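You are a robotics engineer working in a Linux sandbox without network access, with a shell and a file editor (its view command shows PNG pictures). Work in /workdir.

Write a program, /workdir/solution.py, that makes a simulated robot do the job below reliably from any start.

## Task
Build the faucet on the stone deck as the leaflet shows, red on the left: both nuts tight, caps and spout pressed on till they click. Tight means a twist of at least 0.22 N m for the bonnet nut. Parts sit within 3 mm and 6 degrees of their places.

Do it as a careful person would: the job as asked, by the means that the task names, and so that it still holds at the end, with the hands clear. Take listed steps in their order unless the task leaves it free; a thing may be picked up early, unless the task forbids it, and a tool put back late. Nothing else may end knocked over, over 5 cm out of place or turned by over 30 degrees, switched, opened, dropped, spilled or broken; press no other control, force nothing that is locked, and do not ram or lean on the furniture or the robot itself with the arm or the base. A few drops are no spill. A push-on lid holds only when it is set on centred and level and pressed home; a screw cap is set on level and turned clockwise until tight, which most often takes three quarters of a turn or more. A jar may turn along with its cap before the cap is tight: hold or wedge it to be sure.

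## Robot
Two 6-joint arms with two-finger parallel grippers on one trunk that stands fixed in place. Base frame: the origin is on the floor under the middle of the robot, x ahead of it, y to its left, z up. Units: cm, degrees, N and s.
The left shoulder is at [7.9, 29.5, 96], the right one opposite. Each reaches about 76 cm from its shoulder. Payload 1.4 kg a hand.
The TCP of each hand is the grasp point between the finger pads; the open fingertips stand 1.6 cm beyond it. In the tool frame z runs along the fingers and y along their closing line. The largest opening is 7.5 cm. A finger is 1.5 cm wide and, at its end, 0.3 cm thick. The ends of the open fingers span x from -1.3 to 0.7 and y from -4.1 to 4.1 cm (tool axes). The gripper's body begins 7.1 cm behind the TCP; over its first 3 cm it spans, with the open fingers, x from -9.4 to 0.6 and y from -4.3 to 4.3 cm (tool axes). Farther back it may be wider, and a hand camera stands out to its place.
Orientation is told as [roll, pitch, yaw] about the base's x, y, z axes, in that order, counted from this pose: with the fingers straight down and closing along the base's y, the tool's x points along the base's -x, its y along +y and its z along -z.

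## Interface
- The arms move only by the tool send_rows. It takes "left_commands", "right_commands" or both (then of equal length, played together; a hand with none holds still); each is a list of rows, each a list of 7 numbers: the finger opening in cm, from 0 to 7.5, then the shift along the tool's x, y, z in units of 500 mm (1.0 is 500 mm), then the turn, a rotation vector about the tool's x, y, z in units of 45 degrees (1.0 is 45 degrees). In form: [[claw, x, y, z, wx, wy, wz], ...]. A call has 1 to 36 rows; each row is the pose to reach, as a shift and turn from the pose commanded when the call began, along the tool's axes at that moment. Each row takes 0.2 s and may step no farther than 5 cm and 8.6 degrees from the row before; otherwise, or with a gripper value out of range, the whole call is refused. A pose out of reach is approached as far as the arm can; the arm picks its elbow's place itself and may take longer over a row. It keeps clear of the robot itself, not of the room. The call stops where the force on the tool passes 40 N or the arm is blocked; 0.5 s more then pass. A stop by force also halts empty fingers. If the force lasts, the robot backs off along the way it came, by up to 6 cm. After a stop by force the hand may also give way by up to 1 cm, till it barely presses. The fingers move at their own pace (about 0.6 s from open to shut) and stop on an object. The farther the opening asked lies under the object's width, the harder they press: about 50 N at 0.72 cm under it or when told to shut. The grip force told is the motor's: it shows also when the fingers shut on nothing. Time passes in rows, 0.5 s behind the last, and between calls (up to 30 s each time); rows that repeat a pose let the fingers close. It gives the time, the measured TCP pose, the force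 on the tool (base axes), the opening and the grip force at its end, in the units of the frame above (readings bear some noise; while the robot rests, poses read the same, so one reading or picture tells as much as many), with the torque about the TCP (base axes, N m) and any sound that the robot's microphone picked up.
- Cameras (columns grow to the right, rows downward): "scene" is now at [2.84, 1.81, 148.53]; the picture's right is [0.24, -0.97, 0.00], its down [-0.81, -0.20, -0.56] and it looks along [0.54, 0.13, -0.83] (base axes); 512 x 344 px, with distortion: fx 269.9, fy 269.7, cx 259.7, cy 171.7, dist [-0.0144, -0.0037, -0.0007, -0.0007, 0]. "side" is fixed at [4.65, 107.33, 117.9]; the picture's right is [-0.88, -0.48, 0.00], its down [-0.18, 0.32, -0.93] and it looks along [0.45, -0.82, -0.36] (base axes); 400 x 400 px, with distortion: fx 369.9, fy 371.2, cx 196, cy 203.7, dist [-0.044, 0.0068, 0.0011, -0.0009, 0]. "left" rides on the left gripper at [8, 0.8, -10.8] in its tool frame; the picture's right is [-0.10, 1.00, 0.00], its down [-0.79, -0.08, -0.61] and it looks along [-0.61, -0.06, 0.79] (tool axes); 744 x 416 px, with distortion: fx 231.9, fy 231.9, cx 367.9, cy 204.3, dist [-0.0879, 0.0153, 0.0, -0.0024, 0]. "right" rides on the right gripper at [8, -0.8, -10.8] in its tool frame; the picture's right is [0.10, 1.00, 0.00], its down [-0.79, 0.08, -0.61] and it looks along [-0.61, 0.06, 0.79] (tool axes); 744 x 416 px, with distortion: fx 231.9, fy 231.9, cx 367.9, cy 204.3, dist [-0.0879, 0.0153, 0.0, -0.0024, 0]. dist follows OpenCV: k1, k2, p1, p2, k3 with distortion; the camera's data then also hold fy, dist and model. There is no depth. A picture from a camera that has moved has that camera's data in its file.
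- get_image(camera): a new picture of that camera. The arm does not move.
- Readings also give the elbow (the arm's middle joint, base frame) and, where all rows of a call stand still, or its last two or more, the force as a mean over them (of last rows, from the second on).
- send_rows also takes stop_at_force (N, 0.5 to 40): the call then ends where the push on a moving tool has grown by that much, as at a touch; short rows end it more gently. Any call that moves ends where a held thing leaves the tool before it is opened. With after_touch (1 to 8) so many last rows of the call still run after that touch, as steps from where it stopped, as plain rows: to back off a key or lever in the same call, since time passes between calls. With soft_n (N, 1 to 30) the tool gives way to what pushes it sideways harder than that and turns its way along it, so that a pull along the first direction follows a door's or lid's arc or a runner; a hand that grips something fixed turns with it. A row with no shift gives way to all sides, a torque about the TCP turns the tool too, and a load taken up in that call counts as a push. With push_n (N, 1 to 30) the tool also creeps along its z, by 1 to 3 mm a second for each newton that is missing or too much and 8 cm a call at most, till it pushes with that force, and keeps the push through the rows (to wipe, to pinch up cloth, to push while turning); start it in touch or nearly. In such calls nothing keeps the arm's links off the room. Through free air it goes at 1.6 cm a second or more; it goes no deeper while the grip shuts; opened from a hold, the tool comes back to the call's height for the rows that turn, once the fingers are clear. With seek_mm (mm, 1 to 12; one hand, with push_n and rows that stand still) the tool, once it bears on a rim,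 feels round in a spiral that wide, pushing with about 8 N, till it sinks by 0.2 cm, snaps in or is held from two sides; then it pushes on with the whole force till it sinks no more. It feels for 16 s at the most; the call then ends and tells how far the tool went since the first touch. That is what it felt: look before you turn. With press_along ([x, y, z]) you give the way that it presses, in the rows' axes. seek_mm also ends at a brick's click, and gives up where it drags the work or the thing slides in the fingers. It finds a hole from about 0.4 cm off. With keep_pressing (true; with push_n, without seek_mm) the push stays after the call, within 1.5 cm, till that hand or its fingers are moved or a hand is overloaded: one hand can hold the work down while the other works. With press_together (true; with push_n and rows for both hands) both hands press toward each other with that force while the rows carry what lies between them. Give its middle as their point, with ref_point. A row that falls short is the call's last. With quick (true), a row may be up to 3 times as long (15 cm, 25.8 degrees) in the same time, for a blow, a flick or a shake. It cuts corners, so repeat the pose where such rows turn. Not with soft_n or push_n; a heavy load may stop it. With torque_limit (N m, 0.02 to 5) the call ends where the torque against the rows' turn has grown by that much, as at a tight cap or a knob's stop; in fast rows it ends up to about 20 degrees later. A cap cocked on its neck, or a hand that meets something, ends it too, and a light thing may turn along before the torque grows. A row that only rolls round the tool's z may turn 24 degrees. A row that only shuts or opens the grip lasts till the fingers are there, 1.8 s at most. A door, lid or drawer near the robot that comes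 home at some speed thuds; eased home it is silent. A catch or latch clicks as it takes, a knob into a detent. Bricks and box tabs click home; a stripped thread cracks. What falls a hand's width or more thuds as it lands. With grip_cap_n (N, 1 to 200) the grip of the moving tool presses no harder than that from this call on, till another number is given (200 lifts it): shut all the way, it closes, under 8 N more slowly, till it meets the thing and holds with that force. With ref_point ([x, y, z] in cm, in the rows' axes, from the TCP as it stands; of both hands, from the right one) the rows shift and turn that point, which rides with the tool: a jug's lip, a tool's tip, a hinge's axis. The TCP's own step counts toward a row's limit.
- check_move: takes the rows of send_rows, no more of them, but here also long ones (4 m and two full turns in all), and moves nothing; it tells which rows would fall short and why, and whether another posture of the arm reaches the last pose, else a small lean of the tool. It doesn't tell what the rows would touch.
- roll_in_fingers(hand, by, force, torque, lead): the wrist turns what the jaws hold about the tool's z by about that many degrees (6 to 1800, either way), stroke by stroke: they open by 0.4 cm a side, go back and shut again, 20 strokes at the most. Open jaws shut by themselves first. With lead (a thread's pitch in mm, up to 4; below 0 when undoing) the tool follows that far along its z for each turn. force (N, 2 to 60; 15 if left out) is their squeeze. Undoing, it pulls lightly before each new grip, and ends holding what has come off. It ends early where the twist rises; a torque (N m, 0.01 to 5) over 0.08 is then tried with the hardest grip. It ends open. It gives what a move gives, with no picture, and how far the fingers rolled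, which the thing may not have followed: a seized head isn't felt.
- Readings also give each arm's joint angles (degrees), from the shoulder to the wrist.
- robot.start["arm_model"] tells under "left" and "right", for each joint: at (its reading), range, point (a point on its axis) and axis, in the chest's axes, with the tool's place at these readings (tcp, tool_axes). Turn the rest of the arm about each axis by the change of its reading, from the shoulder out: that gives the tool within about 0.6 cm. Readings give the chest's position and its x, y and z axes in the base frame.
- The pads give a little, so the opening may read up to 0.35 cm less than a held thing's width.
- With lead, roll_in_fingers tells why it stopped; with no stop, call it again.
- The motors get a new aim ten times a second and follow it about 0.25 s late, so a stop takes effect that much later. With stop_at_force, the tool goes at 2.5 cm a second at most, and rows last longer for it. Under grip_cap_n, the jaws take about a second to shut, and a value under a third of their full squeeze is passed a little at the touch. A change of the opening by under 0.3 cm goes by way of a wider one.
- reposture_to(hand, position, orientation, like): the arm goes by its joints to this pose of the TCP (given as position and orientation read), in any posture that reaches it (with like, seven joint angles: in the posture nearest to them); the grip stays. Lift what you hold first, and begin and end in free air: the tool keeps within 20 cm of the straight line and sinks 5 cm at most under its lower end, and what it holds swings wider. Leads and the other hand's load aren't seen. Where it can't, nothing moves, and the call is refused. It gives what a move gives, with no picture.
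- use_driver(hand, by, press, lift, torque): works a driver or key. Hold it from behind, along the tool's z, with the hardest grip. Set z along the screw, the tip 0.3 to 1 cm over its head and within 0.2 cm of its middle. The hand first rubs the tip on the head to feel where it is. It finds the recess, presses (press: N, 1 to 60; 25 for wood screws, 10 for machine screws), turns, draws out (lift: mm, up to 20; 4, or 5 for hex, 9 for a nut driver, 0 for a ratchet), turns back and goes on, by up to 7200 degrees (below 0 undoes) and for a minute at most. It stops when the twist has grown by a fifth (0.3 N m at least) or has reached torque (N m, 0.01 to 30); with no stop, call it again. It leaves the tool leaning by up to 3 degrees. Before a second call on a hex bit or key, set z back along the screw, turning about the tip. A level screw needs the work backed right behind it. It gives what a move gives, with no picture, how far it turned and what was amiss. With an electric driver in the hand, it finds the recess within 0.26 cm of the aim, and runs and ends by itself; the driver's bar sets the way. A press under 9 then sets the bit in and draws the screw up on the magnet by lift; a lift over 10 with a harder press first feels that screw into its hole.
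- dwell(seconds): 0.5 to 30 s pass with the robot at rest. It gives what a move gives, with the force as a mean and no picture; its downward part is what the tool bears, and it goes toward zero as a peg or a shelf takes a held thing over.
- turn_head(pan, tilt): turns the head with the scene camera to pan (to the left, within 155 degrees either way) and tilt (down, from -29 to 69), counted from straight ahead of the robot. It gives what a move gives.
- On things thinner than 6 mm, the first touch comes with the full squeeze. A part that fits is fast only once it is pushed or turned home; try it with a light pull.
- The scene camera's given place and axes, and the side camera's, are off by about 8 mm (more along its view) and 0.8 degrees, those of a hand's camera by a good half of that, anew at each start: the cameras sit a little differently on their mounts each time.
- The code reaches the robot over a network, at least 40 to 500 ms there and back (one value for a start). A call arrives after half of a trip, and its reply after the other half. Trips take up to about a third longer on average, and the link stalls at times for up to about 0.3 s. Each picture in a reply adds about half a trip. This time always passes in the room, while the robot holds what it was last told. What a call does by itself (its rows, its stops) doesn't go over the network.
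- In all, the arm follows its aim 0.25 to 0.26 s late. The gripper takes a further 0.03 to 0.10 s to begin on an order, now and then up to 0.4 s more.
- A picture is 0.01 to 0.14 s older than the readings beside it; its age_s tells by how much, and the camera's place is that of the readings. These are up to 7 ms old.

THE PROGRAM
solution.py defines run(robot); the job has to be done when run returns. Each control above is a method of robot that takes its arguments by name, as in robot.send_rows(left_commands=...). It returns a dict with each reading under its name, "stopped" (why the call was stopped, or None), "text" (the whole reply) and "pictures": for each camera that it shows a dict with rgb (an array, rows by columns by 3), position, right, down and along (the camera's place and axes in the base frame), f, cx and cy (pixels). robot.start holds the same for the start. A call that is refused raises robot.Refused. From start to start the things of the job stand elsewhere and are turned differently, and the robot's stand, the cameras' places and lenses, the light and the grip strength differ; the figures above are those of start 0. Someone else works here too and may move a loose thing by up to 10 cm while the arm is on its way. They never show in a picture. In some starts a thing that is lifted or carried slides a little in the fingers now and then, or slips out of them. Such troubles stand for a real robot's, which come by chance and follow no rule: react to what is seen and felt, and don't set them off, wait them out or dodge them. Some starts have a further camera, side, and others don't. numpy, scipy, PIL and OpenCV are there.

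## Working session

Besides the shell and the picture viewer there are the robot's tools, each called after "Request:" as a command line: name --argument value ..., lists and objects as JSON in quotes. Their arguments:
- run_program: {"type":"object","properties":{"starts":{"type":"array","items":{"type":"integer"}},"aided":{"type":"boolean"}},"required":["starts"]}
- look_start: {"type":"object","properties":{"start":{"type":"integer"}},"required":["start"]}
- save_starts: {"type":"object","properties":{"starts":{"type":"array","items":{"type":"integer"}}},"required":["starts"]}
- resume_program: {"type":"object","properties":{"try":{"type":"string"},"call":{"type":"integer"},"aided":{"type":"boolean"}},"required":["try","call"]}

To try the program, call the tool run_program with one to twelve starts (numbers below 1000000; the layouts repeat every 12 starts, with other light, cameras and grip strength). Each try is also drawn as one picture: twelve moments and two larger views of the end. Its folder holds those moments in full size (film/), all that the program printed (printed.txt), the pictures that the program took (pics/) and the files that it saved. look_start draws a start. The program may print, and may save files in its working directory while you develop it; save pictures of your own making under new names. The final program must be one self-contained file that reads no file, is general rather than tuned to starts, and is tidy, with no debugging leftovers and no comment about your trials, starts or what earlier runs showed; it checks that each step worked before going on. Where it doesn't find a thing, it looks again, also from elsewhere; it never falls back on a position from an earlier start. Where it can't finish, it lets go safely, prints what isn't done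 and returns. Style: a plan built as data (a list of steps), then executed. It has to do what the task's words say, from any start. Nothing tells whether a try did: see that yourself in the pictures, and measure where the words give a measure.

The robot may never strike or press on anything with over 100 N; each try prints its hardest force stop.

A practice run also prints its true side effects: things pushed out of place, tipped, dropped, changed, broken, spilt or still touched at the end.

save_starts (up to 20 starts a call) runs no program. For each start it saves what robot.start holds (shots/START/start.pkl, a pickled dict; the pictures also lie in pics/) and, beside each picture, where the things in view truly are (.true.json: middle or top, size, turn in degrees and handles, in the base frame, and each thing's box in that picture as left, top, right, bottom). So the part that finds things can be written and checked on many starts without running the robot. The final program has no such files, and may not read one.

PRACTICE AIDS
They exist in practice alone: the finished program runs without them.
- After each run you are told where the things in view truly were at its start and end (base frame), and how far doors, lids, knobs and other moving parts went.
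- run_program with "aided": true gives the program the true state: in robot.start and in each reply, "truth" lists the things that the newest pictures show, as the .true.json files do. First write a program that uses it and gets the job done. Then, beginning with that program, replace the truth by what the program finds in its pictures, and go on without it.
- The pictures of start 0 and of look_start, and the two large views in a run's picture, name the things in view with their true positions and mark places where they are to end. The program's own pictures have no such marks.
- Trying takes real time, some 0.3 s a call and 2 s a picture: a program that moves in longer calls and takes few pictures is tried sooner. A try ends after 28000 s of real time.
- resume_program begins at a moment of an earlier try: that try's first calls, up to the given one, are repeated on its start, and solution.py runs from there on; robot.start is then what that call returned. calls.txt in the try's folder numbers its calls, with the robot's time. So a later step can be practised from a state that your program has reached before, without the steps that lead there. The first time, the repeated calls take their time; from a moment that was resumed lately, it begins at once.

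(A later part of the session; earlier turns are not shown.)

Request:
run_program --starts '[3,4,5,6]' --aided true

```text
start 3: the program ran to its end; ended at 327 s after 108 calls; force stops 0; side effects: none; picture: runs/023_start3/film.png
truly, at the start (base frame, cm): faucet deck middle [55.0, 26.0, 80.2], turned -90.0 degrees; red cartridge middle [66.1, 25.4, 77.9], turned 153.0 degrees; tall handle base middle [40.5, 29.5, 76.3], turned 157.0 degrees; cross handle middle [38.4, 59.4, 75.5], turned 149.0 degrees; blue cartridge middle [59.8, -23.0, 77.9], turned 97.0 degrees; tall handle base middle [37.3, 11.4, 76.3], turned 6.0 degrees; cross handle middle [40.8, -26.4, 75.1], turned 37.0 degrees; spout gasket middle [60.0, 63.5, 75.5], turned -90.0 degrees; low spout base middle [43.6, 72.9, 75.1], turned -53.0 degrees; lift rod middle [45.5, -12.5, 79.1], turned -90.0 degrees; bonnet nut middle [49.1, 55.9, 75.3], turned -131.0 degrees; red index cap middle [35.4, 68.4, 75.1], turned 150.0 degrees; bonnet nut middle [56.9, -4.1, 75.3], turned 95.0 degrees; blue index cap middle [46.7, -8.0, 75.1], turned 152.0 degrees; gooseneck spout middle [57.3, -12.0, 81.4], turned -90.0 degrees; white rod cap middle [35.1, -11.5, 75.5], turned -132.0 degrees
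truly, at the end (base frame, cm): faucet deck middle [55.0, 26.0, 80.2], turned -90.0 degrees; red cartridge middle [66.1, 25.4, 77.9], turned 153.0 degrees; tall handle base middle [40.5, 29.5, 76.3], turned 157.0 degrees; cross handle middle [38.4, 59.4, 75.5], turned 149.0 degrees; blue cartridge middle [59.8, -23.0, 77.9], turned 97.0 degrees; tall handle base middle [37.3, 11.4, 76.3], turned 6.0 degrees; cross handle middle [40.8, -26.4, 75.1], turned 37.0 degrees; spout gasket middle [54.1, 26.0, 80.9], turned -116.0 degrees; low spout base middle [54.0, 26.0, 82.1], turned -120.0 degrees; lift rod middle [45.5, -12.5, 79.1], turned -90.0 degrees; bonnet nut middle [49.1, 55.9, 75.3], turned -131.0 degrees; red index cap middle [35.4, 68.4, 75.1], turned 150.0 degrees; bonnet nut middle [56.9, -4.1, 75.3], turned 95.0 degrees; blue index cap middle [46.7, -8.0, 75.1], turned 152.0 degrees; gooseneck spout middle [57.3, -12.0, 81.4], turned -90.0 degrees; white rod cap middle [35.1, -11.5, 75.5], turned -132.0 degrees
END [33] calls 108 t 327.1 cpu 114

start 4: the program ran to its end; ended at 571 s after 342 calls; force stops 0; side effects: none; picture: runs/023_start4/film.png
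truly, at the start (base frame, cm): faucet deck middle [56.3, 16.9, 80.2], turned -87.0 degrees; red cartridge middle [70.3, 50.3, 77.9], turned 102.0 degrees; tall handle base middle [42.0, 17.9, 76.3], turned -28.0 degrees; cross handle middle [40.9, 55.2, 75.5], turned 148.0 degrees; blue cartridge middle [70.1, -15.1, 77.9], turned -106.0 degrees; tall handle base middle [32.9, 28.9, 76.3], turned 19.0 degrees; cross handle middle [37.0, 2.3, 75.1], turned -60.0 degrees; spout gasket middle [60.0, 53.5, 75.5], turned -90.0 degrees; low spout base middle [51.9, 56.7, 75.4], turned 141.0 degrees; lift rod middle [45.5, -22.5, 79.1], turned -90.0 degrees; bonnet nut middle [53.1, 46.9, 75.3], turned 126.0 degrees; red index cap middle [40.9, 64.1, 74.8], turned 173.0 degrees; bonnet nut middle [52.2, -16.5, 75.3], turned -135.0 degrees; blue index cap middle [38.5, -18.7, 75.1], turned -90.0 degrees; gooseneck spout middle [57.3, -22.0, 81.4], turned -90.0 degrees; white rod cap middle [34.4, -32.2, 75.1], turned 163.0 degrees
truly, at the end (base frame, cm): faucet deck middle [56.3, 16.9, 80.2], turned -87.0 degrees; red cartridge middle [70.3, 50.3, 77.9], turned 102.0 degrees; tall handle base middle [42.0, 17.9, 76.3], turned -28.0 degrees; cross handle middle [40.9, 55.2, 75.5], turned 148.0 degrees; blue cartridge middle [70.1, -15.1, 77.9], turned -106.0 degrees; tall handle base middle [32.9, 28.9, 76.3], turned 19.0 degrees; cross handle middle [37.0, 2.3, 75.1], turned -60.0 degrees; spout gasket middle [55.3, 16.8, 80.8], turned -133.0 degrees; low spout base middle [55.3, 16.8, 82.1], turned 58.0 degrees; lift rod middle [45.5, -22.5, 79.1], turned -90.0 degrees; bonnet nut middle [53.1, 46.9, 75.3], turned 126.0 degrees; red index cap middle [40.9, 64.1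, 74.8], turned 173.0 degrees; bonnet nut middle [52.2, -16.6, 75.3], turned -135.0 degrees; blue index cap middle [38.5, -18.7, 75.1], turned -90.0 degrees; gooseneck spout middle [51.2, 16.8, 90.3], turned -89.0 degrees; white rod cap middle [34.4, -32.2, 75.1], turned 163.0 degrees
END [] calls 342 t 571.4 cpu 141

start 5: the program ran to its end; ended at 278 s after 107 calls; force stops 0; side effects: none; picture: runs/023_start5/film.png
truly, at the start (base frame, cm): faucet deck middle [50.6, 24.7, 80.2], turned 150.0 degrees; red cartridge middle [63.8, 45.8, 78.3], turned 90.0 degrees; tall handle base middle [46.3, 47.0, 76.7], turned -90.0 degrees; cross handle middle [37.9, 60.1, 75.5], turned -6.0 degrees; blue cartridge middle [64.2, 6.6, 77.9], turned 84.0 degrees; tall handle base middle [39.5, -27.9, 76.3], turned -72.0 degrees; cross handle middle [43.6, -0.7, 75.5], turned -9.0 degrees; spout gasket middle [60.0, 58.5, 75.5], turned -90.0 degrees; low spout base middle [48.6, 58.1, 75.4], turned -61.0 degrees; lift rod middle [45.8, -15.9, 79.1], turned -91.0 degrees; bonnet nut middle [54.4, 48.2, 75.3], turned -62.0 degrees; red index cap middle [50.4, 71.9, 74.8], turned 149.0 degrees; bonnet nut middle [56.8, -0.9, 75.3], turned 99.0 degrees; blue index cap middle [42.7, -10.8, 75.1], turned -179.0 degrees; gooseneck spout middle [57.6, -15.6, 81.4], turned -91.0 degrees; white rod cap middle [31.8, -12.4, 75.1], turned 110.0 degrees
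truly, at the end (base frame, cm): faucet deck middle [50.6, 24.7, 80.2], turned 150.0 degrees; red cartridge middle [63.8, 45.8, 78.3], turned 90.0 degrees; tall handle base middle [46.3, 47.0, 76.7], turned -90.0 degrees; cross handle middle [37.9, 60.1, 75.5], turned -6.0 degrees; blue cartridge middle [64.2, 6.6, 77.9], turned 84.0 degrees; tall handle base middle [39.5, -27.9, 76.3], turned -72.0 degrees; cross handle middle [43.6, -0.7, 75.5], turned -9.0 degrees; spout gasket middle [51.2, 25.6, 80.9], turned -80.0 degrees; low spout base middle [51.2, 25.6, 82.1], turned -76.0 degrees; lift rod middle [45.8, -15.9, 79.1], turned -91.0 degrees; bonnet nut middle [54.4, 48.2, 75.3], turned -62.0 degrees; red index cap middle [50.4, 71.9, 74.8], turned 149.0 degrees; bonnet nut middle [56.8, -0.9, 75.3], turned 99.0 degrees; blue index cap middle [42.7, -10.8, 75.1], turned -179.0 degrees; gooseneck spout middle [57.6, -15.6, 81.4], turned -91.0 degrees; white rod cap middle [31.8, -12.4, 75.1], turned 110.0 degrees
END [33] calls 107 t 277.6 cpu 111

start 6: the program ran to its end; ended at 407 s after 211 calls; force stops 0; side effects: none; picture: runs/023_start6/film.png
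truly, at the start (base frame, cm): faucet deck middle [53.8, 8.1, 80.2], turned -92.0 degrees; red cartridge middle [32.0, 48.6, 78.3], turned 73.0 degrees; tall handle base middle [33.1, 17.4, 76.3], turned 135.0 degrees; cross handle middle [58.2, 30.8, 75.6], turned -152.0 degrees; blue cartridge middle [58.0, -24.6, 78.3], turned 41.0 degrees; tall handle base middle [34.3, -19.7, 76.7], turned -10.0 degrees; cross handle middle [33.4, 6.3, 75.1], turned -66.0 degrees; spout gasket middle [55.0, 43.5, 75.5], turned -90.0 degrees; low spout base middle [40.3, 45.6, 75.4], turned 10.0 degrees; lift rod middle [40.9, -32.4, 79.1], turned -91.0 degrees; bonnet nut middle [45.0, 37.0, 75.3], turned 37.0 degrees; red index cap middle [39.1, 55.3, 74.8], turned -152.0 degrees; bonnet nut middle [51.2, -22.3, 75.3], turned -138.0 degrees; blue index cap middle [44.8, -26.2, 75.1], turned 102.0 degrees; gooseneck spout middle [52.8, -32.1, 81.4], turned -91.0 degrees; white rod cap middle [47.8, -41.6, 75.1], turned -178.0 degrees
truly, at the end (base frame, cm): faucet deck middle [53.8, 8.1, 80.2], turned -92.0 degrees; red cartridge middle [32.0, 48.6, 78.3], turned 73.0 degrees; tall handle base middle [33.1, 17.4, 76.3], turned 135.0 degrees; cross handle middle [58.2, 30.8, 75.6], turned -152.0 degrees; blue cartridge middle [57.9, -24.6, 78.3], turned 41.0 degrees; tall handle base middle [34.2, -19.7, 76.7], turned -10.0 degrees; cross handle middle [33.4, 6.3, 75.1], turned -66.0 degrees; spout gasket middle [52.9, 8.1, 80.8], turned -134.0 degrees; low spout base middle [52.9, 8.1, 82.1], turned -62.0 degrees; lift rod middle [40.8, -32.3, 79.1], turned -91.0 degrees; bonnet nut middle [45.0, 37.0, 75.3], turned 37.0 degrees; red index cap middle [39.1, 55.3,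 74.8], turned -152.0 degrees; bonnet nut middle [51.1, -22.3, 75.3], turned -139.0 degrees; blue index cap middle [44.7, -26.2, 75.1], turned 102.0 degrees; gooseneck spout middle [48.7, 8.2, 90.3], turned -91.0 degrees; white rod cap middle [47.8, -41.6, 75.1], turned -178.0 degrees
END [] calls 211 t 406.6 cpu 122
```

```bash
cd /workdir; for s in 3 5; do sed -n '/STEP 33/,/STEP 34/p' runs/023_start$s/trace.txt | cut -c1-200 | uniq | head; done; sed -n '/STEP 33/,$p' runs/023_start4/trace.txt | cut -c1-170 | grep -v "align\[.*\] [0-9]" | head -75
```

```text
STEP 33 fit spout shank call 76 t 184.9 cpu 46
fit spout shank: the spout is out of reach
  searched[76] spout: truth [([57.3, -12.0, 81.4], 0)] (array([ 59.96, -12.38,  74.36]), '', 'err [ 0.06 -0.13  0.03] tilt 0/0 yawerr 0')
fit spout shank: the spout is out of reach
  searched[82] spout: truth [([57.3, -12.0, 81.4], 0)] (array([ 60.04, -12.46,  74.25]), '', 'err [ 0.21 -0.14 -0.08] tilt 0/0 yawerr 0')
fit spout shank: the spout is out of reach
  searched[86] spout: truth [([57.3, -12.0, 81.4], 0)] (array([ 60.07, -12.5 ,  74.24]), '', 'err [ 0.27 -0.1  -0.09] tilt 0/0 yawerr 0')
fit spout shank: the spout is out of reach
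  searched[90] spout: truth [([57.3, -12.0, 81.4], 0)] (array([ 60.03, -12.55,  74.28]), '', 'err [ 0.26 -0.09 -0.06] tilt 0/0 yawerr 0')
fit spout shank: the spout is out of reach
STEP 33 fit spout shank call 75 t 153.3 cpu 47
fit spout shank: the spout is out of reach
  searched[75] spout: truth [([57.6, -15.6, 81.4], 0)] (array([ 62.6 , -16.01,  74.31]), '', 'err [-0.25  0.12  0.1 ] tilt 0/0 yawerr -1')
fit spout shank: the spout is out of reach
  searched[81] spout: truth [([57.6, -15.6, 81.4], 0)] (array([ 62.7 , -16.07,  74.18]), '', 'err [-0.08  0.12  0.  ] tilt 0/0 yawerr -1')
fit spout shank: the spout is out of reach
  searched[85] spout: truth [([57.6, -15.6, 81.4], 0)] (array([ 62.68, -16.13,  74.19]), '', 'err [-0.05  0.12  0.02] tilt 0/0 yawerr -1')
fit spout shank: the spout is out of reach
  searched[89] spout: truth [([57.6, -15.6, 81.4], 0)] (array([ 62.6 , -16.16,  74.21]), '', 'err [-0.09  0.13  0.05] tilt 0/0 yawerr -1')
fit spout shank: the spout is out of reach
STEP 33 fit spout shank call 94 t 229.9 cpu 98
  approach spout at [ 62.58 -19.89  74.22] right lean 65 tip 4.2 off 67 spare 2.4 head-on
    look[97] d:T.67 t:T.76 eh:T.68/.68 bc:T.59/.58 bn:T.49/.51 s:T.82 err [ 0.39 -0.   -0.15] tilt 0/0 yawerr 0
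    look[99] s:T.80 err [ 0.43  0.   -0.17] tilt 0/1 yawerr 0
    crept in 4, miss [-0.02  0.05 -0.06]
    shut gap 2.1 force 54.8
    look[106] s:T.43/.44 err [ 0.7  -0.12  0.17] tilt 1/3 yawerr 2 deckpos [ -1.24 -38.89] foot 0.1 yaw -4
  slip_on right lean 65 tip 4.2 off 5 spare 4.4 head-on
    look[108] d:T.74/.76 s:T.41/.42 err [ 0.35  0.01 -0.07] tilt 1/2 yawerr 2 deckpos [-5.03  1.47] foot 8.5 yaw -30
    align[109]  rise -0.23 [0.19 0.73][ 2. -1. -0.] -> [ 0.4  0.5  0.8  1.4 -1.1  0.2] F [ 1.8  0.2 -0.9]
    align[110]  rise -0.07 [0.41 0.56][ 1. -1.  0.] -> [-0.   0.  -0.1 -0.1  0.   0.1] F [-1.9 -1.9 -0.3]
    look[112] d:T.74 g:T.85 lb:T.44 s:T.36/.41 err [ 0.19  0.07 -0.08] tilt 3/1 yawerr 1 deckpos [-4.81  1.75] foot 7.8 yaw -30
    look[114] d:T.72/.73 g:T.96 lb:T.47 s:T.40/.41 err [0.13 0.06 0.04] tilt 3/1 yawerr 1 deckpos [-4.81  1.75] foot 7.8 yaw -30
    align[115]  rise -0.40 [0.05 0.01][-1.  1.  0.] -> [-0.3 -0.4 -0.1 -1.3  0.8  0.1] F [-9.5 -8.6 -3.3]
    look[116] d:T.73/.73 g:T.93 lb:T.47 s:T.38/.38 err [ 0.1   0.04 -0.01] tilt 3/2 yawerr 1 deckpos [-4.49  2.14] foot 7.9 yaw -30
    align[117]  rise -0.40 [-0.25 -0.43][-2.  1.  0.] -> [ 0.  -0.2  0.4 -0.6 -0.   0. ] F [-8.8 -9.2 -4. ]
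    look[118] d:T.73/.73 g:T.94 lb:T.50 s:T.42/.42 err [0.04 0.1  0.01] tilt 1/1 yawerr 1 deckpos [-4.6   1.94] foot 7.6 yaw -30
    align[119]  rise -0.40 [ 0.01 -0.2 ][-1.  0.  0.] -> [ 0.1 -0.   0.4 -0.  -0.4 -0. ] F [-9.3 -8.8 -3.5]
    look[120] d:T.73/.73 g:T.95 lb:T.49 s:T.40/.40 err [0.14 0.01 0.03] tilt 1/1 yawerr 1 deckpos [-4.8   1.95] foot 7.3 yaw -30
    align[121]  rise -0.40 [ 0.15 -0.04][-0. -0. -0.] -> [ 0.2  0.   0.7  0.3 -0.7  0. ] F [-7.9 -7.  -2.8]
    look[122] d:T.73/.73 g:T.96 lb:T.44 s:T.42/.41 err [ 0.15  0.   -0.03] tilt 1/1 yawerr 2 deckpos [-4.8   1.95] foot 6.6 yaw -30
    align[123]  rise -0.40 [0.18 0.01][ 0. -1.  0.] -> [ 0.2  0.3  0.8  0.9 -0.4 -0.1] F [-0.7 -0.5  0.1]
    look[124] d:T.74/.74 g:T.89 lb:T.49 s:T.40/.41 err [ 0.08 -0.    0.  ] tilt 1/1 yawerr 2 deckpos [-4.81  1.75] foot 5.8 yaw -30
    align[125]  rise -0.05 [0.2  0.29][ 1. -0. -0.] -> [-0.2  0.  -0.2  0.1  0.4  0. ] F [-0.6  0.7  0.1]
    look[126] d:T.74/.74 g:T.93 lb:T.48 s:T.42/.41 err [ 0.14 -0.    0.01] tilt 2/0 yawerr 2 deckpos [-4.6   1.94] foot 6.0 yaw -30
    align[127]  rise -0.40 [-0.15 -0.01][ 0.  0. -0.] -> [-0.1  0.   0.5  0.2  0.1 -0.1] F [-4.7 -3.5 -1.1]
    look[128] d:T.75/.74 g:T.94 lb:T.49 s:T.43/.44 err [ 0.06 -0.04  0.1 ] tilt 1/0 yawerr 2 deckpos [-4.6   1.94] foot 5.4 yaw -30
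    align[129]  rise -0.40 [-0.04  0.03][ 0.  0. -0.] -> [-0.1 -0.1  0.2 -0.1  0.3 -0.2] F [-0.3  0.8  0.1]
    look[130] d:T.74/.73 g:T.93 lb:T.47 s:T.42/.42 err [ 0.07 -0.01 -0.05] tilt 2/0 yawerr 2 deckpos [-4.6   2.04] foot 5.3 yaw -30
    align[131]  rise -0.40 [-0.08 -0.14][-0.  0. -0.] -> [-0.2 -0.2  0.  -0.7  0.8 -0.1] F [0.  0.2 2.3]
    look[132] d:T.73/.73 g:T.93 lb:T.45 s:T.41/.41 err [ 0.15 -0.12 -0.06] tilt 1/1 yawerr 2 deckpos [-4.59  2.14] foot 5.3 yaw -30
    align[133]  rise -0.40 [-0.2 -0.2][-1.  1. -0.] -> [-0.1 -0.3  0.1 -0.9  0.6 -0.1] F [2.5 1.6 3.2]
    look[134] d:T.73/.73 g:T.93 lb:T.45 s:T.41/.41 err [ 0.11 -0.08 -0.08] tilt 1/1 yawerr 2 deckpos [-4.59  2.14] foot 5.3 yaw -30
    align[135]  rise -0.40 [-0.14 -0.26][-1.  1. -0.] -> [-0.1 -0.3  0.1 -0.6  0.3 -0.1] F [-10.8 -10.    0.6]
    look[136] d:T.74/.73 g:T.94 lb:T.47 s:T.41/.41 err [ 0.11 -0.02 -0.09] tilt 1/1 yawerr 2 deckpos [-4.59  2.14] foot 5.4 yaw -30
    align[137]  rise -0.40 [-0.11 -0.3 ][-1.  0. -0.] -> [-0.2 -0.2  0.1 -0.7  0.5  0. ] F [3.6 2.8 4.7]
    look[138] d:T.71/.71 g:T.93 lb:T.44 s:T.42/.43 err [ 0.17 -0.1  -0.01] tilt 1/1 yawerr 2 deckpos [-4.59  2.14] foot 5.3 yaw -30
    align[139]  rise -0.40 [-0.19 -0.23][-1.  0. -0.] -> [-0.1 -0.3  0.1 -0.7  0.5 -0. ] F [-2.5 -1.8  3.7]
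    look[140] d:T.74/.73 g:T.94 lb:T.46 s:T.43/.43 err [ 0.1  -0.06 -0.04] tilt 1/1 yawerr 2 deckpos [-4.59  2.14] foot 5.3 yaw -30
fit spout shank: the spout does not go on
  slip_on right lean 65 tip 4.2 off 5 spare 4.4 head-on
    look[143] d:T.72/.73 lb:T.50 s:T.42/.42 err [ 0.18 -0.2  -0.04] tilt 4/4 yawerr 2 deckpos [-5.32  1.58] foot 8.0 yaw -30
    align[144]  rise 0.00 [0.87 0.92][ 3. -3. -0.] -> [ 0.2  0.2 -0.   0.4 -0.5 -0. ] F [ 3.4  2.7 -0.5]
    align[145]  rise -0.19 [0.22 0.18][ 0. -1. -0.] -> [-0.1 -0.1 -0.1 -0.4  0.3  0. ] F [-5.9 -4.5 -1.5]
    look[147] d:T.70/.70 g:T.89 lb:T.41 s:T.36/.36 err [ 0.09 -0.22 -0.06] tilt 1/1 yawerr 2 deckpos [-4.59  2.14] foot 8.1 yaw -30
    look[149] d:T.73/.73 g:T.94 lb:T.42 s:T.41/.41 err [ 0.07 -0.2  -0.03] tilt 1/1 yawerr 2 deckpos [-4.59  2.14] foot 8.0 yaw -30
    align[150]  rise -0.40 [-0.08 -0.08][-0.  0.  0.] -> [-0.1 -0.2  0.1 -0.4  0.6 -0.1] F [-2.7 -1.9 -1.5]
    look[151] d:T.73/.73 g:T.94 lb:T.43 s:T.41/.41 err [ 0.05 -0.11 -0.05] tilt 2/1 yawerr 2 deckpos [-4.59  2.14] foot 7.9 yaw -30
    align[152]  rise -0.40 [-0.09 -0.19][-0.  1. -0.] -> [-0.2 -0.1  0.3 -0.2  0.6 -0.1] F [-1.5 -2.4 -0.3]
    look[153] d:T.75/.74 g:T.94 lb:T.44 s:T.43/.43 err [ 0.13 -0.14 -0.02] tilt 2/0 yawerr 2 deckpos [-4.59  2.14] foot 7.6 yaw -30
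    align[154]  rise -0.40 [-0.17 -0.13][-0.  1. -0.] -> [-0.2 -0.1  0.3 -0.   0.4  0.1] F [-0.2  0.  -0.5]
    look[155] d:T.73/.73 g:T.94 lb:T.44 s:T.41/.41 err [ 0.16 -0.06 -0.04] tilt 2/0 yawerr 2 deckpos [-4.6   2.04] foot 7.3 yaw -30
    align[156]  rise -0.40 [-0.17 -0.07][-0.  0.  0.] -> [-0.   0.1  0.5  0.4 -0.1  0. ] F [-2.3 -1.7 -2.2]
    look[157] d:T.72/.72 g:T.96 lb:T.48 s:T.43/.44 err [ 0.13 -0.09  0.05] tilt 2/0 yawerr 2 deckpos [-4.7   1.95] foot 6.9 yaw -30
    align[158]  rise -0.40 [0.01 0.1 ][ 0. -0.  0.] -> [ 0.1  0.2  0.6  0.6 -0.5  0. ] F [0.4 0.3 1.4]
    look[159] d:T.72/.72 g:T.96 lb:T.49 s:T.42/.42 err [ 0.14 -0.02  0.01] tilt 2/1 yawerr 2 deckpos [-4.81  1.85] foot 6.3 yaw -30
    align[160]  rise -0.05 [0.14 0.17][ 1. -0. -0.] -> [ 0.   0.2  0.3  0.4 -0.2  0. ] F [-7.3 -5.8 -1.1]
    look[161] d:T.73/.73 g:T.97 lb:T.46 s:T.41/.41 err [ 0.1  -0.18 -0.02] tilt 2/1 yawerr 2 deckpos [-4.7   1.95] foot 6.0 yaw -30
    align[162]  rise -0.05 [0.06 0.19][ 0. -0. -0.] -> [-0.   0.   0.  -0.   0.1  0. ] F [1.9 2.6 0. ]
    look[163] d:T.72/.72 g:T.94 lb:T.45 s:T.41/.40 err [ 0.04 -0.09  0.04] tilt 2/0 yawerr 2 deckpos [-4.6   1.94] foot 6.0 yaw -30
    align[164]  rise -0.40 [-0.02  0.05][-0.  0. -0.] -> [-0.  -0.1  0.2 -0.1  0.2 -0. ] F [-2.8 -2.1  0. ]
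    look[165] d:T.73/.73 g:T.94 lb:T.46 s:T.42/.40 err [0.04 0.   0.02] tilt 2/0 yawerr 2 deckpos [-4.6   1.94] foot 5.8 yaw -30
    align[166]  rise -0.40 [-0.03 -0.05][-0.  0.  0.] -> [-0.1 -0.1  0.4 -0.3  0.3  0. ] F [2.1 1.3 0.3]
    look[167] d:T.73/.73 g:T.93 lb:T.45 s:T.43/.43 err [ 0.08 -0.06 -0.  ] tilt 1/1 yawerr 2 deckpos [-4.6   2.04] foot 5.4 yaw -30
    align[168]  rise -0.40 [-0.08 -0.11][-0.  0.  0.] -> [-0.2 -0.2  0.1 -0.5  0.2 -0. ] F [-12.3 -10.4  -0.6]
    look[169] d:T.73/.74 g:T.95 lb:T.45 s:T.43/.43 err [ 0.15 -0.07 -0.06] tilt 1/1 yawerr 2 deckpos [-4.59  2.14] foot 5.3 yaw -30
    align[170]  rise -0.40 [-0.14 -0.25][-1.  0. -0.] -> [-0.2 -0.2  0.  -0.8  0.5 -0.2] F [-9.2 -7.2  0.6]
    look[171] d:T.74/.74 g:T.96 lb:T.45 s:T.42/.43 err [ 0.1  -0.09 -0.07] tilt 1/1 yawerr 2 deckpos [-4.59  2.14] foot 5.3 yaw -30
    align[172]  rise -0.40 [-0.13 -0.27][-1.  1. -0.] -> [-0.  -0.3  0.  -0.8  0.5 -0.2] F [-4.6 -6.   0.8]
    look[173] d:T.74/.74 g:T.96 lb:T.47 s:T.42/.41 err [ 0.01 -0.08 -0.08] tilt 1/1 yawerr 2 deckpos [-4.59  2.14] foot 5.3 yaw -30
    align[174]  rise -0.40 [-0.05 -0.27][-1.  1. -0.] -> [-0.2 -0.1  0.  -0.7  0.4 -0.1] F [-3.8 -1.6  1.3]
    look[175] d:T.75/.75 g:T.95 lb:T.47 s:T.42/.43 err [ 0.12 -0.17  0.01] tilt 1/1 yawerr 2 deckpos [-4.59  2.14] foot 5.3 yaw -30
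    align[176]  rise -0.40 [-0.15 -0.17][-1.  0. -0.] -> [ 0.  -0.1  0.5 -0.3 -0.  -0. ] F [-7.2 -6.3 -1.5]
    look[177] d:T.74/.75 g:T.94 lb:T.49 s:T.42/.44 err [ 0.11 -0.1   0.02] tilt 1/1 yawerr 2 deckpos [-4.7   2.05] foot 4.8 yaw -30
    align[178]  rise -0.40 [ 0.03 -0.08][-0. -0. -0.] -> [ 0.1 -0.1  0.3 -0.  -0.1 -0.1] F [2.6 2.1 0.6]
```

```bash
cd /workdir; sed -n '/STEP 33/,$p' runs/023_start6/trace.txt | cut -c1-170 | head -75
```

```text
STEP 33 fit spout shank call 108 t 247.7 cpu 103
  approach spout at [ 56.67 -31.58  74.34] right lean 56 tip 10.6 off 1 spare 21.4
    look[112] bc:T.81 s:T.63 err [-0.14  0.08 -0.07] tilt 0/1 yawerr -0
    look[114] s:T.50 err [-0.14  0.08 -0.08] tilt 0/1 yawerr -0
    crept in 5, miss [ 0.05 -0.06  0.05]
    shut gap 2.16 force 59.0
    look[122] s:T.36/.45 err [-0.8  -0.1   0.06] tilt 2/10 yawerr 1 deckpos [ -0.19 -40.33] foot -0.2 yaw 0
  slip_on right lean 56 tip 10.6 off -41 spare 4.0
    look[125] s:T.38/.38 err [-0.79 -0.09 -0.11] tilt 7/2 yawerr 0 deckpos [-4.29 -0.25] foot 8.7 yaw 1
    align[126]  rise -0.67 [0.24 0.37][ 1. -2. -1.] -> [ 0.3  0.4  1.   1.1 -0.8 -0.1] F [1.8 2.5 0.1]
    align[127]  rise -0.31 [0.31 0.39][ 1. -1. -0.] -> [ 0.   0.1  0.6  0.3 -0.   0.3] F [ 2.6  4.6 -0.7]
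    look[129] d:T.66/.67 g:T.79 lb:T.40 s:T.29/.35 err [-0.43  0.24  0.15] tilt 8/1 yawerr 1 deckpos [-4.3  -0.05] foot 6.9 yaw -1
    look[131] d:T.71/.74 g:T.94 lb:T.51 s:T.27/.41 err [ 0.19  0.19 -0.29] tilt 9/7 yawerr 1 deckpos [-4.3  -0.05] foot 6.9 yaw -1
    align[132]  rise -0.40 [-1.86 -0.11][0. 8. 0.] -> [-1.  -0.2 -0.3 -0.6  2.1  0.6] F [ -8.4 -10.1  -7.5]
    look[133] d:T.72/.72 g:T.95 lb:T.51 s:T.35/.43 err [ 0.28 -0.14  0.06] tilt 3/2 yawerr 0 deckpos [-4.71  0.34] foot 8.4 yaw -1
    align[134]  rise -0.40 [-0.94 -0.19][-1.  3.  1.] -> [ 0.1  0.   0.4 -0.2 -0.2  0.3] F [ -7.7 -11.5  -6.8]
    look[135] d:T.72/.72 g:T.95 lb:T.51 s:T.43/.43 err [ 0.16 -0.15  0.08] tilt 0/1 yawerr -0 deckpos [-5.31  0.11] foot 8.4 yaw 0
    align[136]  rise -0.40 [0.12 0.03][-0. -0.  0.] -> [ 0.5  0.5  1.4  0.9 -1.3  0.4] F [ 8.3 11.2  1.3]
    look[137] d:T.73/.72 g:T.94 lb:T.50 s:T.40/.41 err [ 0.12 -0.18  0.04] tilt 2/2 yawerr -1 deckpos [-5.5  -0.19] foot 6.9 yaw 0
    align[138]  rise -0.40 [0.49 0.51][ 1. -1.  1.] -> [ 0.1  0.1  0.6  0.  -0.3  0. ] F [ 9.1 11.3  0.1]
    look[139] d:T.73/.72 g:T.96 lb:T.52 s:T.40/.40 err [ 0.09 -0.2   0.02] tilt 0/1 yawerr -0 deckpos [-5.21  0.12] foot 6.4 yaw 0
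    align[140]  rise -0.40 [0.08 0.1 ][ 0. -0.  0.] -> [-0.  -0.2  0.1 -0.4 -0.  -0. ] F [ 6.1  8.2 -0.4]
    look[141] d:T.72/.72 g:T.96 lb:T.52 s:T.41/.39 err [ 0.18 -0.08 -0.08] tilt 0/0 yawerr -0 deckpos [-5.21  0.22] foot 6.4 yaw 0
    align[142]  rise -0.05 [-0.05 -0.17][-0.  0.  0.] -> [ 0.  -0.1  0.3  0.2  0.1 -0.2] F [ 5.4  8.3 -1.6]
    look[143] d:T.72/.72 g:T.96 lb:T.52 s:T.40/.40 err [ 0.12 -0.07 -0.01] tilt 1/0 yawerr -1 deckpos [-5.21  0.12] foot 6.0 yaw 1
    align[144]  rise -0.40 [ 0.   -0.04][ 0.  0. -0.] -> [-0.2  0.1  0.2  0.2  0.3 -0.1] F [ 6.9 11.8  0.3]
    look[145] d:T.72/.72 g:T.95 lb:T.51 s:T.37/.39 err [ 0.22 -0.06  0.01] tilt 1/0 yawerr -1 deckpos [-5.2   0.02] foot 5.6 yaw 1
    align[146]  rise -0.40 [-0.12  0.03][ 0.  0. -0.] -> [-0.1  0.   0.1 -0.   0.4 -0.2] F [ 3.4  5.5 -0.3]
    look[147] d:T.73/.71 g:T.95 lb:T.52 s:T.39/.40 err [ 0.13 -0.16 -0.04] tilt 1/0 yawerr -1 deckpos [-5.11  0.12] foot 5.7 yaw 1
    align[148]  rise -0.40 [-0.13  0.03][-0.  0. -0.] -> [-0.2 -0.1  0.  -0.2  0.5 -0.1] F [1.8 2.4 0.7]
    look[149] d:T.70/.70 g:T.95 lb:T.52 s:T.40/.39 err [ 0.15 -0.09 -0.03] tilt 1/0 yawerr -1 deckpos [-5.11  0.12] foot 5.7 yaw 1
    align[150]  rise -0.40 [-0.15 -0.06][-0.  0. -0.] -> [-0.2 -0.3  0.1 -0.5  0.5  0.1] F [2.4 3.7 3.8]
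    look[151] d:T.70/.70 g:T.95 lb:T.52 s:T.40/.40 err [ 0.12 -0.05 -0.15] tilt 0/0 yawerr -1 deckpos [-5.01  0.33] foot 5.8 yaw 1
    align[152]  rise -0.40 [-0.24 -0.31][-0.  1.  0.] -> [-0.3 -0.2  0.  -0.5  0.6  0.3] F [-1.1  1.9  2.4]
    look[153] d:T.71/.72 g:T.96 lb:T.52 s:T.40/.40 err [ 0.17 -0.13 -0.16] tilt 0/0 yawerr -1 deckpos [-5.01  0.33] foot 5.8 yaw 1
    align[154]  rise -0.40 [-0.3  -0.23][-0.  1.  0.] -> [-0.3 -0.2  0.1 -0.7  0.7  0.2] F [-8.  -8.4 -0.8]
    look[155] d:T.76 g:T.96 lb:T.52 s:T.39/.39 err [ 0.17 -0.15 -0.18] tilt 0/1 yawerr -1 deckpos [-5.01  0.33] foot 5.8 yaw 1
    align[156]  rise -0.40 [-0.32 -0.24][-1.  1.  0.] -> [-0.3 -0.2  0.1 -0.6  0.7  0.2] F [-7.8 -7.6  1. ]
    look[157] d:T.76 g:T.95 lb:T.52 s:T.39/.40 err [ 0.07 -0.14 -0.18] tilt 0/1 yawerr -1 deckpos [-4.91  0.33] foot 5.8 yaw 1
fit spout shank: the spout does not go on
  slip_on right lean 56 tip 10.6 off -41 spare 4.0
    look[160] s:T.35/.31 err [-0.01 -0.14 -0.06] tilt 3/2 yawerr -1 deckpos [-6.06 -1.21] foot 8.9 yaw 1
    align[161]  rise -0.66 [1.2  1.51][ 1. -1.  0.] -> [ 0.   0.1  0.7  0.2 -0.2 -0.1] F [-6.9 -7.7 -5.3]
    align[162]  rise -0.54 [0.02 0.11][ 0. -0. -0.] -> [ 0.   0.   0.8  0.4 -0.3 -0. ] F [6.  8.5 0.6]
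    look[164] d:T.68/.70 g:T.87 lb:T.41 s:T.34/.36 err [-0.03  0.03 -0.06] tilt 2/1 yawerr -1 deckpos [-5.01  0.13] foot 7.3 yaw 1
    look[166] d:T.77 g:T.95 lb:T.51 s:T.42/.43 err [ 0.05 -0.01 -0.07] tilt 2/1 yawerr -1 deckpos [-5.01  0.13] foot 7.3 yaw 1
    align[167]  rise -0.40 [-0.04 -0.08][ 0. -0.  0.] -> [ 0.1  0.   0.8  0.3 -0.5 -0. ] F [ 9.  11.1  0.2]
    look[168] d:T.78 g:T.93 lb:T.52 s:T.40/.40 err [ 0.04 -0.02  0.03] tilt 2/1 yawerr -1 deckpos [-5.1   0.02] foot 6.5 yaw 1
    align[169]  rise -0.40 [0.06 0.03][ 0. -0.  0.] -> [ 0.  -0.1  0.3 -0.3  0.1 -0. ] F [ 9.3 11.7  0.4]
    look[170] d:T.75/.75 g:T.94 lb:T.51 s:T.39/.40 err [0.08 0.04 0.01] tilt 1/0 yawerr -1 deckpos [-5.1   0.02] foot 6.1 yaw 1
    align[171]  rise -0.40 [-0.03 -0.09][-0.  0.  0.] -> [-0.  -0.   0.4 -0.3  0.1  0.1] F [ 8.8 12.3  0. ]
    look[172] d:T.76 g:T.96 lb:T.52 s:T.39/.41 err [ 0.07  0.06 -0.03] tilt 1/0 yawerr -1 deckpos [-5.1  -0.08] foot 5.7 yaw 1
    align[173]  rise -0.40 [-0.03 -0.  ][-0.  0.  0.] -> [-0.1  0.1  0.1 -0.1  0.2  0.1] F [ 6.5  8.2 -0.1]
    look[174] d:T.76/.76 g:T.95 lb:T.52 s:T.41/.41 err [ 0.15  0.03 -0.03] tilt 1/0 yawerr -1 deckpos [-5.1  -0.08] foot 5.7 yaw 1
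    align[175]  rise -0.40 [-0.12  0.03][-0.  0.  0.] -> [-0.1 -0.1  0.4 -0.1  0.3 -0.2] F [ 6.3  7.3 -0.7]
    look[176] d:T.74/.74 g:T.94 lb:T.52 s:T.41/.40 err [ 0.13  0.13 -0.07] tilt 1/0 yawerr -1 deckpos [-5.1  -0.08] foot 5.2 yaw 1
    align[177]  rise -0.40 [-0.12 -0.07][-0.  0. -0.] -> [-0.2 -0.2  0.  -0.3  0.4 -0.1] F [-5.3 -7.7 -5.9]
    look[178] d:T.74/.74 g:T.94 lb:T.52 s:T.42/.42 err [ 0.08  0.1  -0.07] tilt 1/0 yawerr -1 deckpos [-5.    0.03] foot 5.3 yaw 1
    align[179]  rise -0.40 [-0.19 -0.17][-0.  1. -0.] -> [-0.1 -0.1  0.2 -0.1  0.3 -0.1] F [2.9 2.5 0.7]
    look[180] d:T.75/.74 g:T.94 lb:T.52 s:T.40/.42 err [ 0.09  0.16 -0.04] tilt 1/0 yawerr -1 deckpos [-5.1  -0.08] foot 5.1 yaw 1
    align[181]  rise -0.40 [-0.08 -0.11][-0.  0. -0.] -> [-0.2  0.   0.2 -0.1  0.3  0.1] F [-7.4 -9.4 -6.2]
    look[182] d:T.75/.75 g:T.94 lb:T.51 s:T.39/.41 err [ 0.14 -0.02 -0.09] tilt 1/0 yawerr -1 deckpos [-5.    0.03] foot 5.0 yaw 1
    align[183]  rise -0.40 [-0.22 -0.02][-0.  0.  0.] -> [-0.  -0.1  0.6 -0.2  0.1  0.2] F [5.5 7.1 0.2]
    look[184] d:T.76 g:T.94 lb:T.52 s:T.37/.38 err [ 0.09  0.11 -0.15] tilt 1/1 yawerr -1 deckpos [-5.1  -0.08] foot 4.3 yaw 1
    look[188] s:T.58 err [ 0.2  -0.03 -0.11] tilt 2/0 yawerr -0 deckpos [-5.3  -0.09] foot 2.3 yaw 1
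STEP 34 square spout shank call 188 t 360.3 cpu 119
STEP 35 press_home spout shank call 188 t 360.3 cpu 119
  approach spout at [52.1   8.62 82.88] left lean 41 tip 8.8 off 24 spare 10.0
    look[191] d:T.76 t:T.78 s:T.57 err [ 0.19  0.02 -0.32] tilt 2/0 yawerr -0 deckpos [-5.3  -0.09] foot 2.3 yaw 1
    look[193] s:T.43/.45 err [ 0.3   0.06 -0.36] tilt 2/1 yawerr -1 deckpos [-5.3  -0.09] foot 2.3 yaw 1
    crept in 4, miss [-0.06 -0.01 -0.1 ]
    [198] heard: snap
    shut gap 2.16 force 59.5
    press[199] 8  F [-3.6  1.8  8.5] gap 2.16 foot 
    look[204] d:T.77 s:T.58 err [-0.05  0.07 -0.1 ] tilt 0/1 yawerr -0 deckpos [-5.1  -0.08] foot 2.7 yaw 1
```

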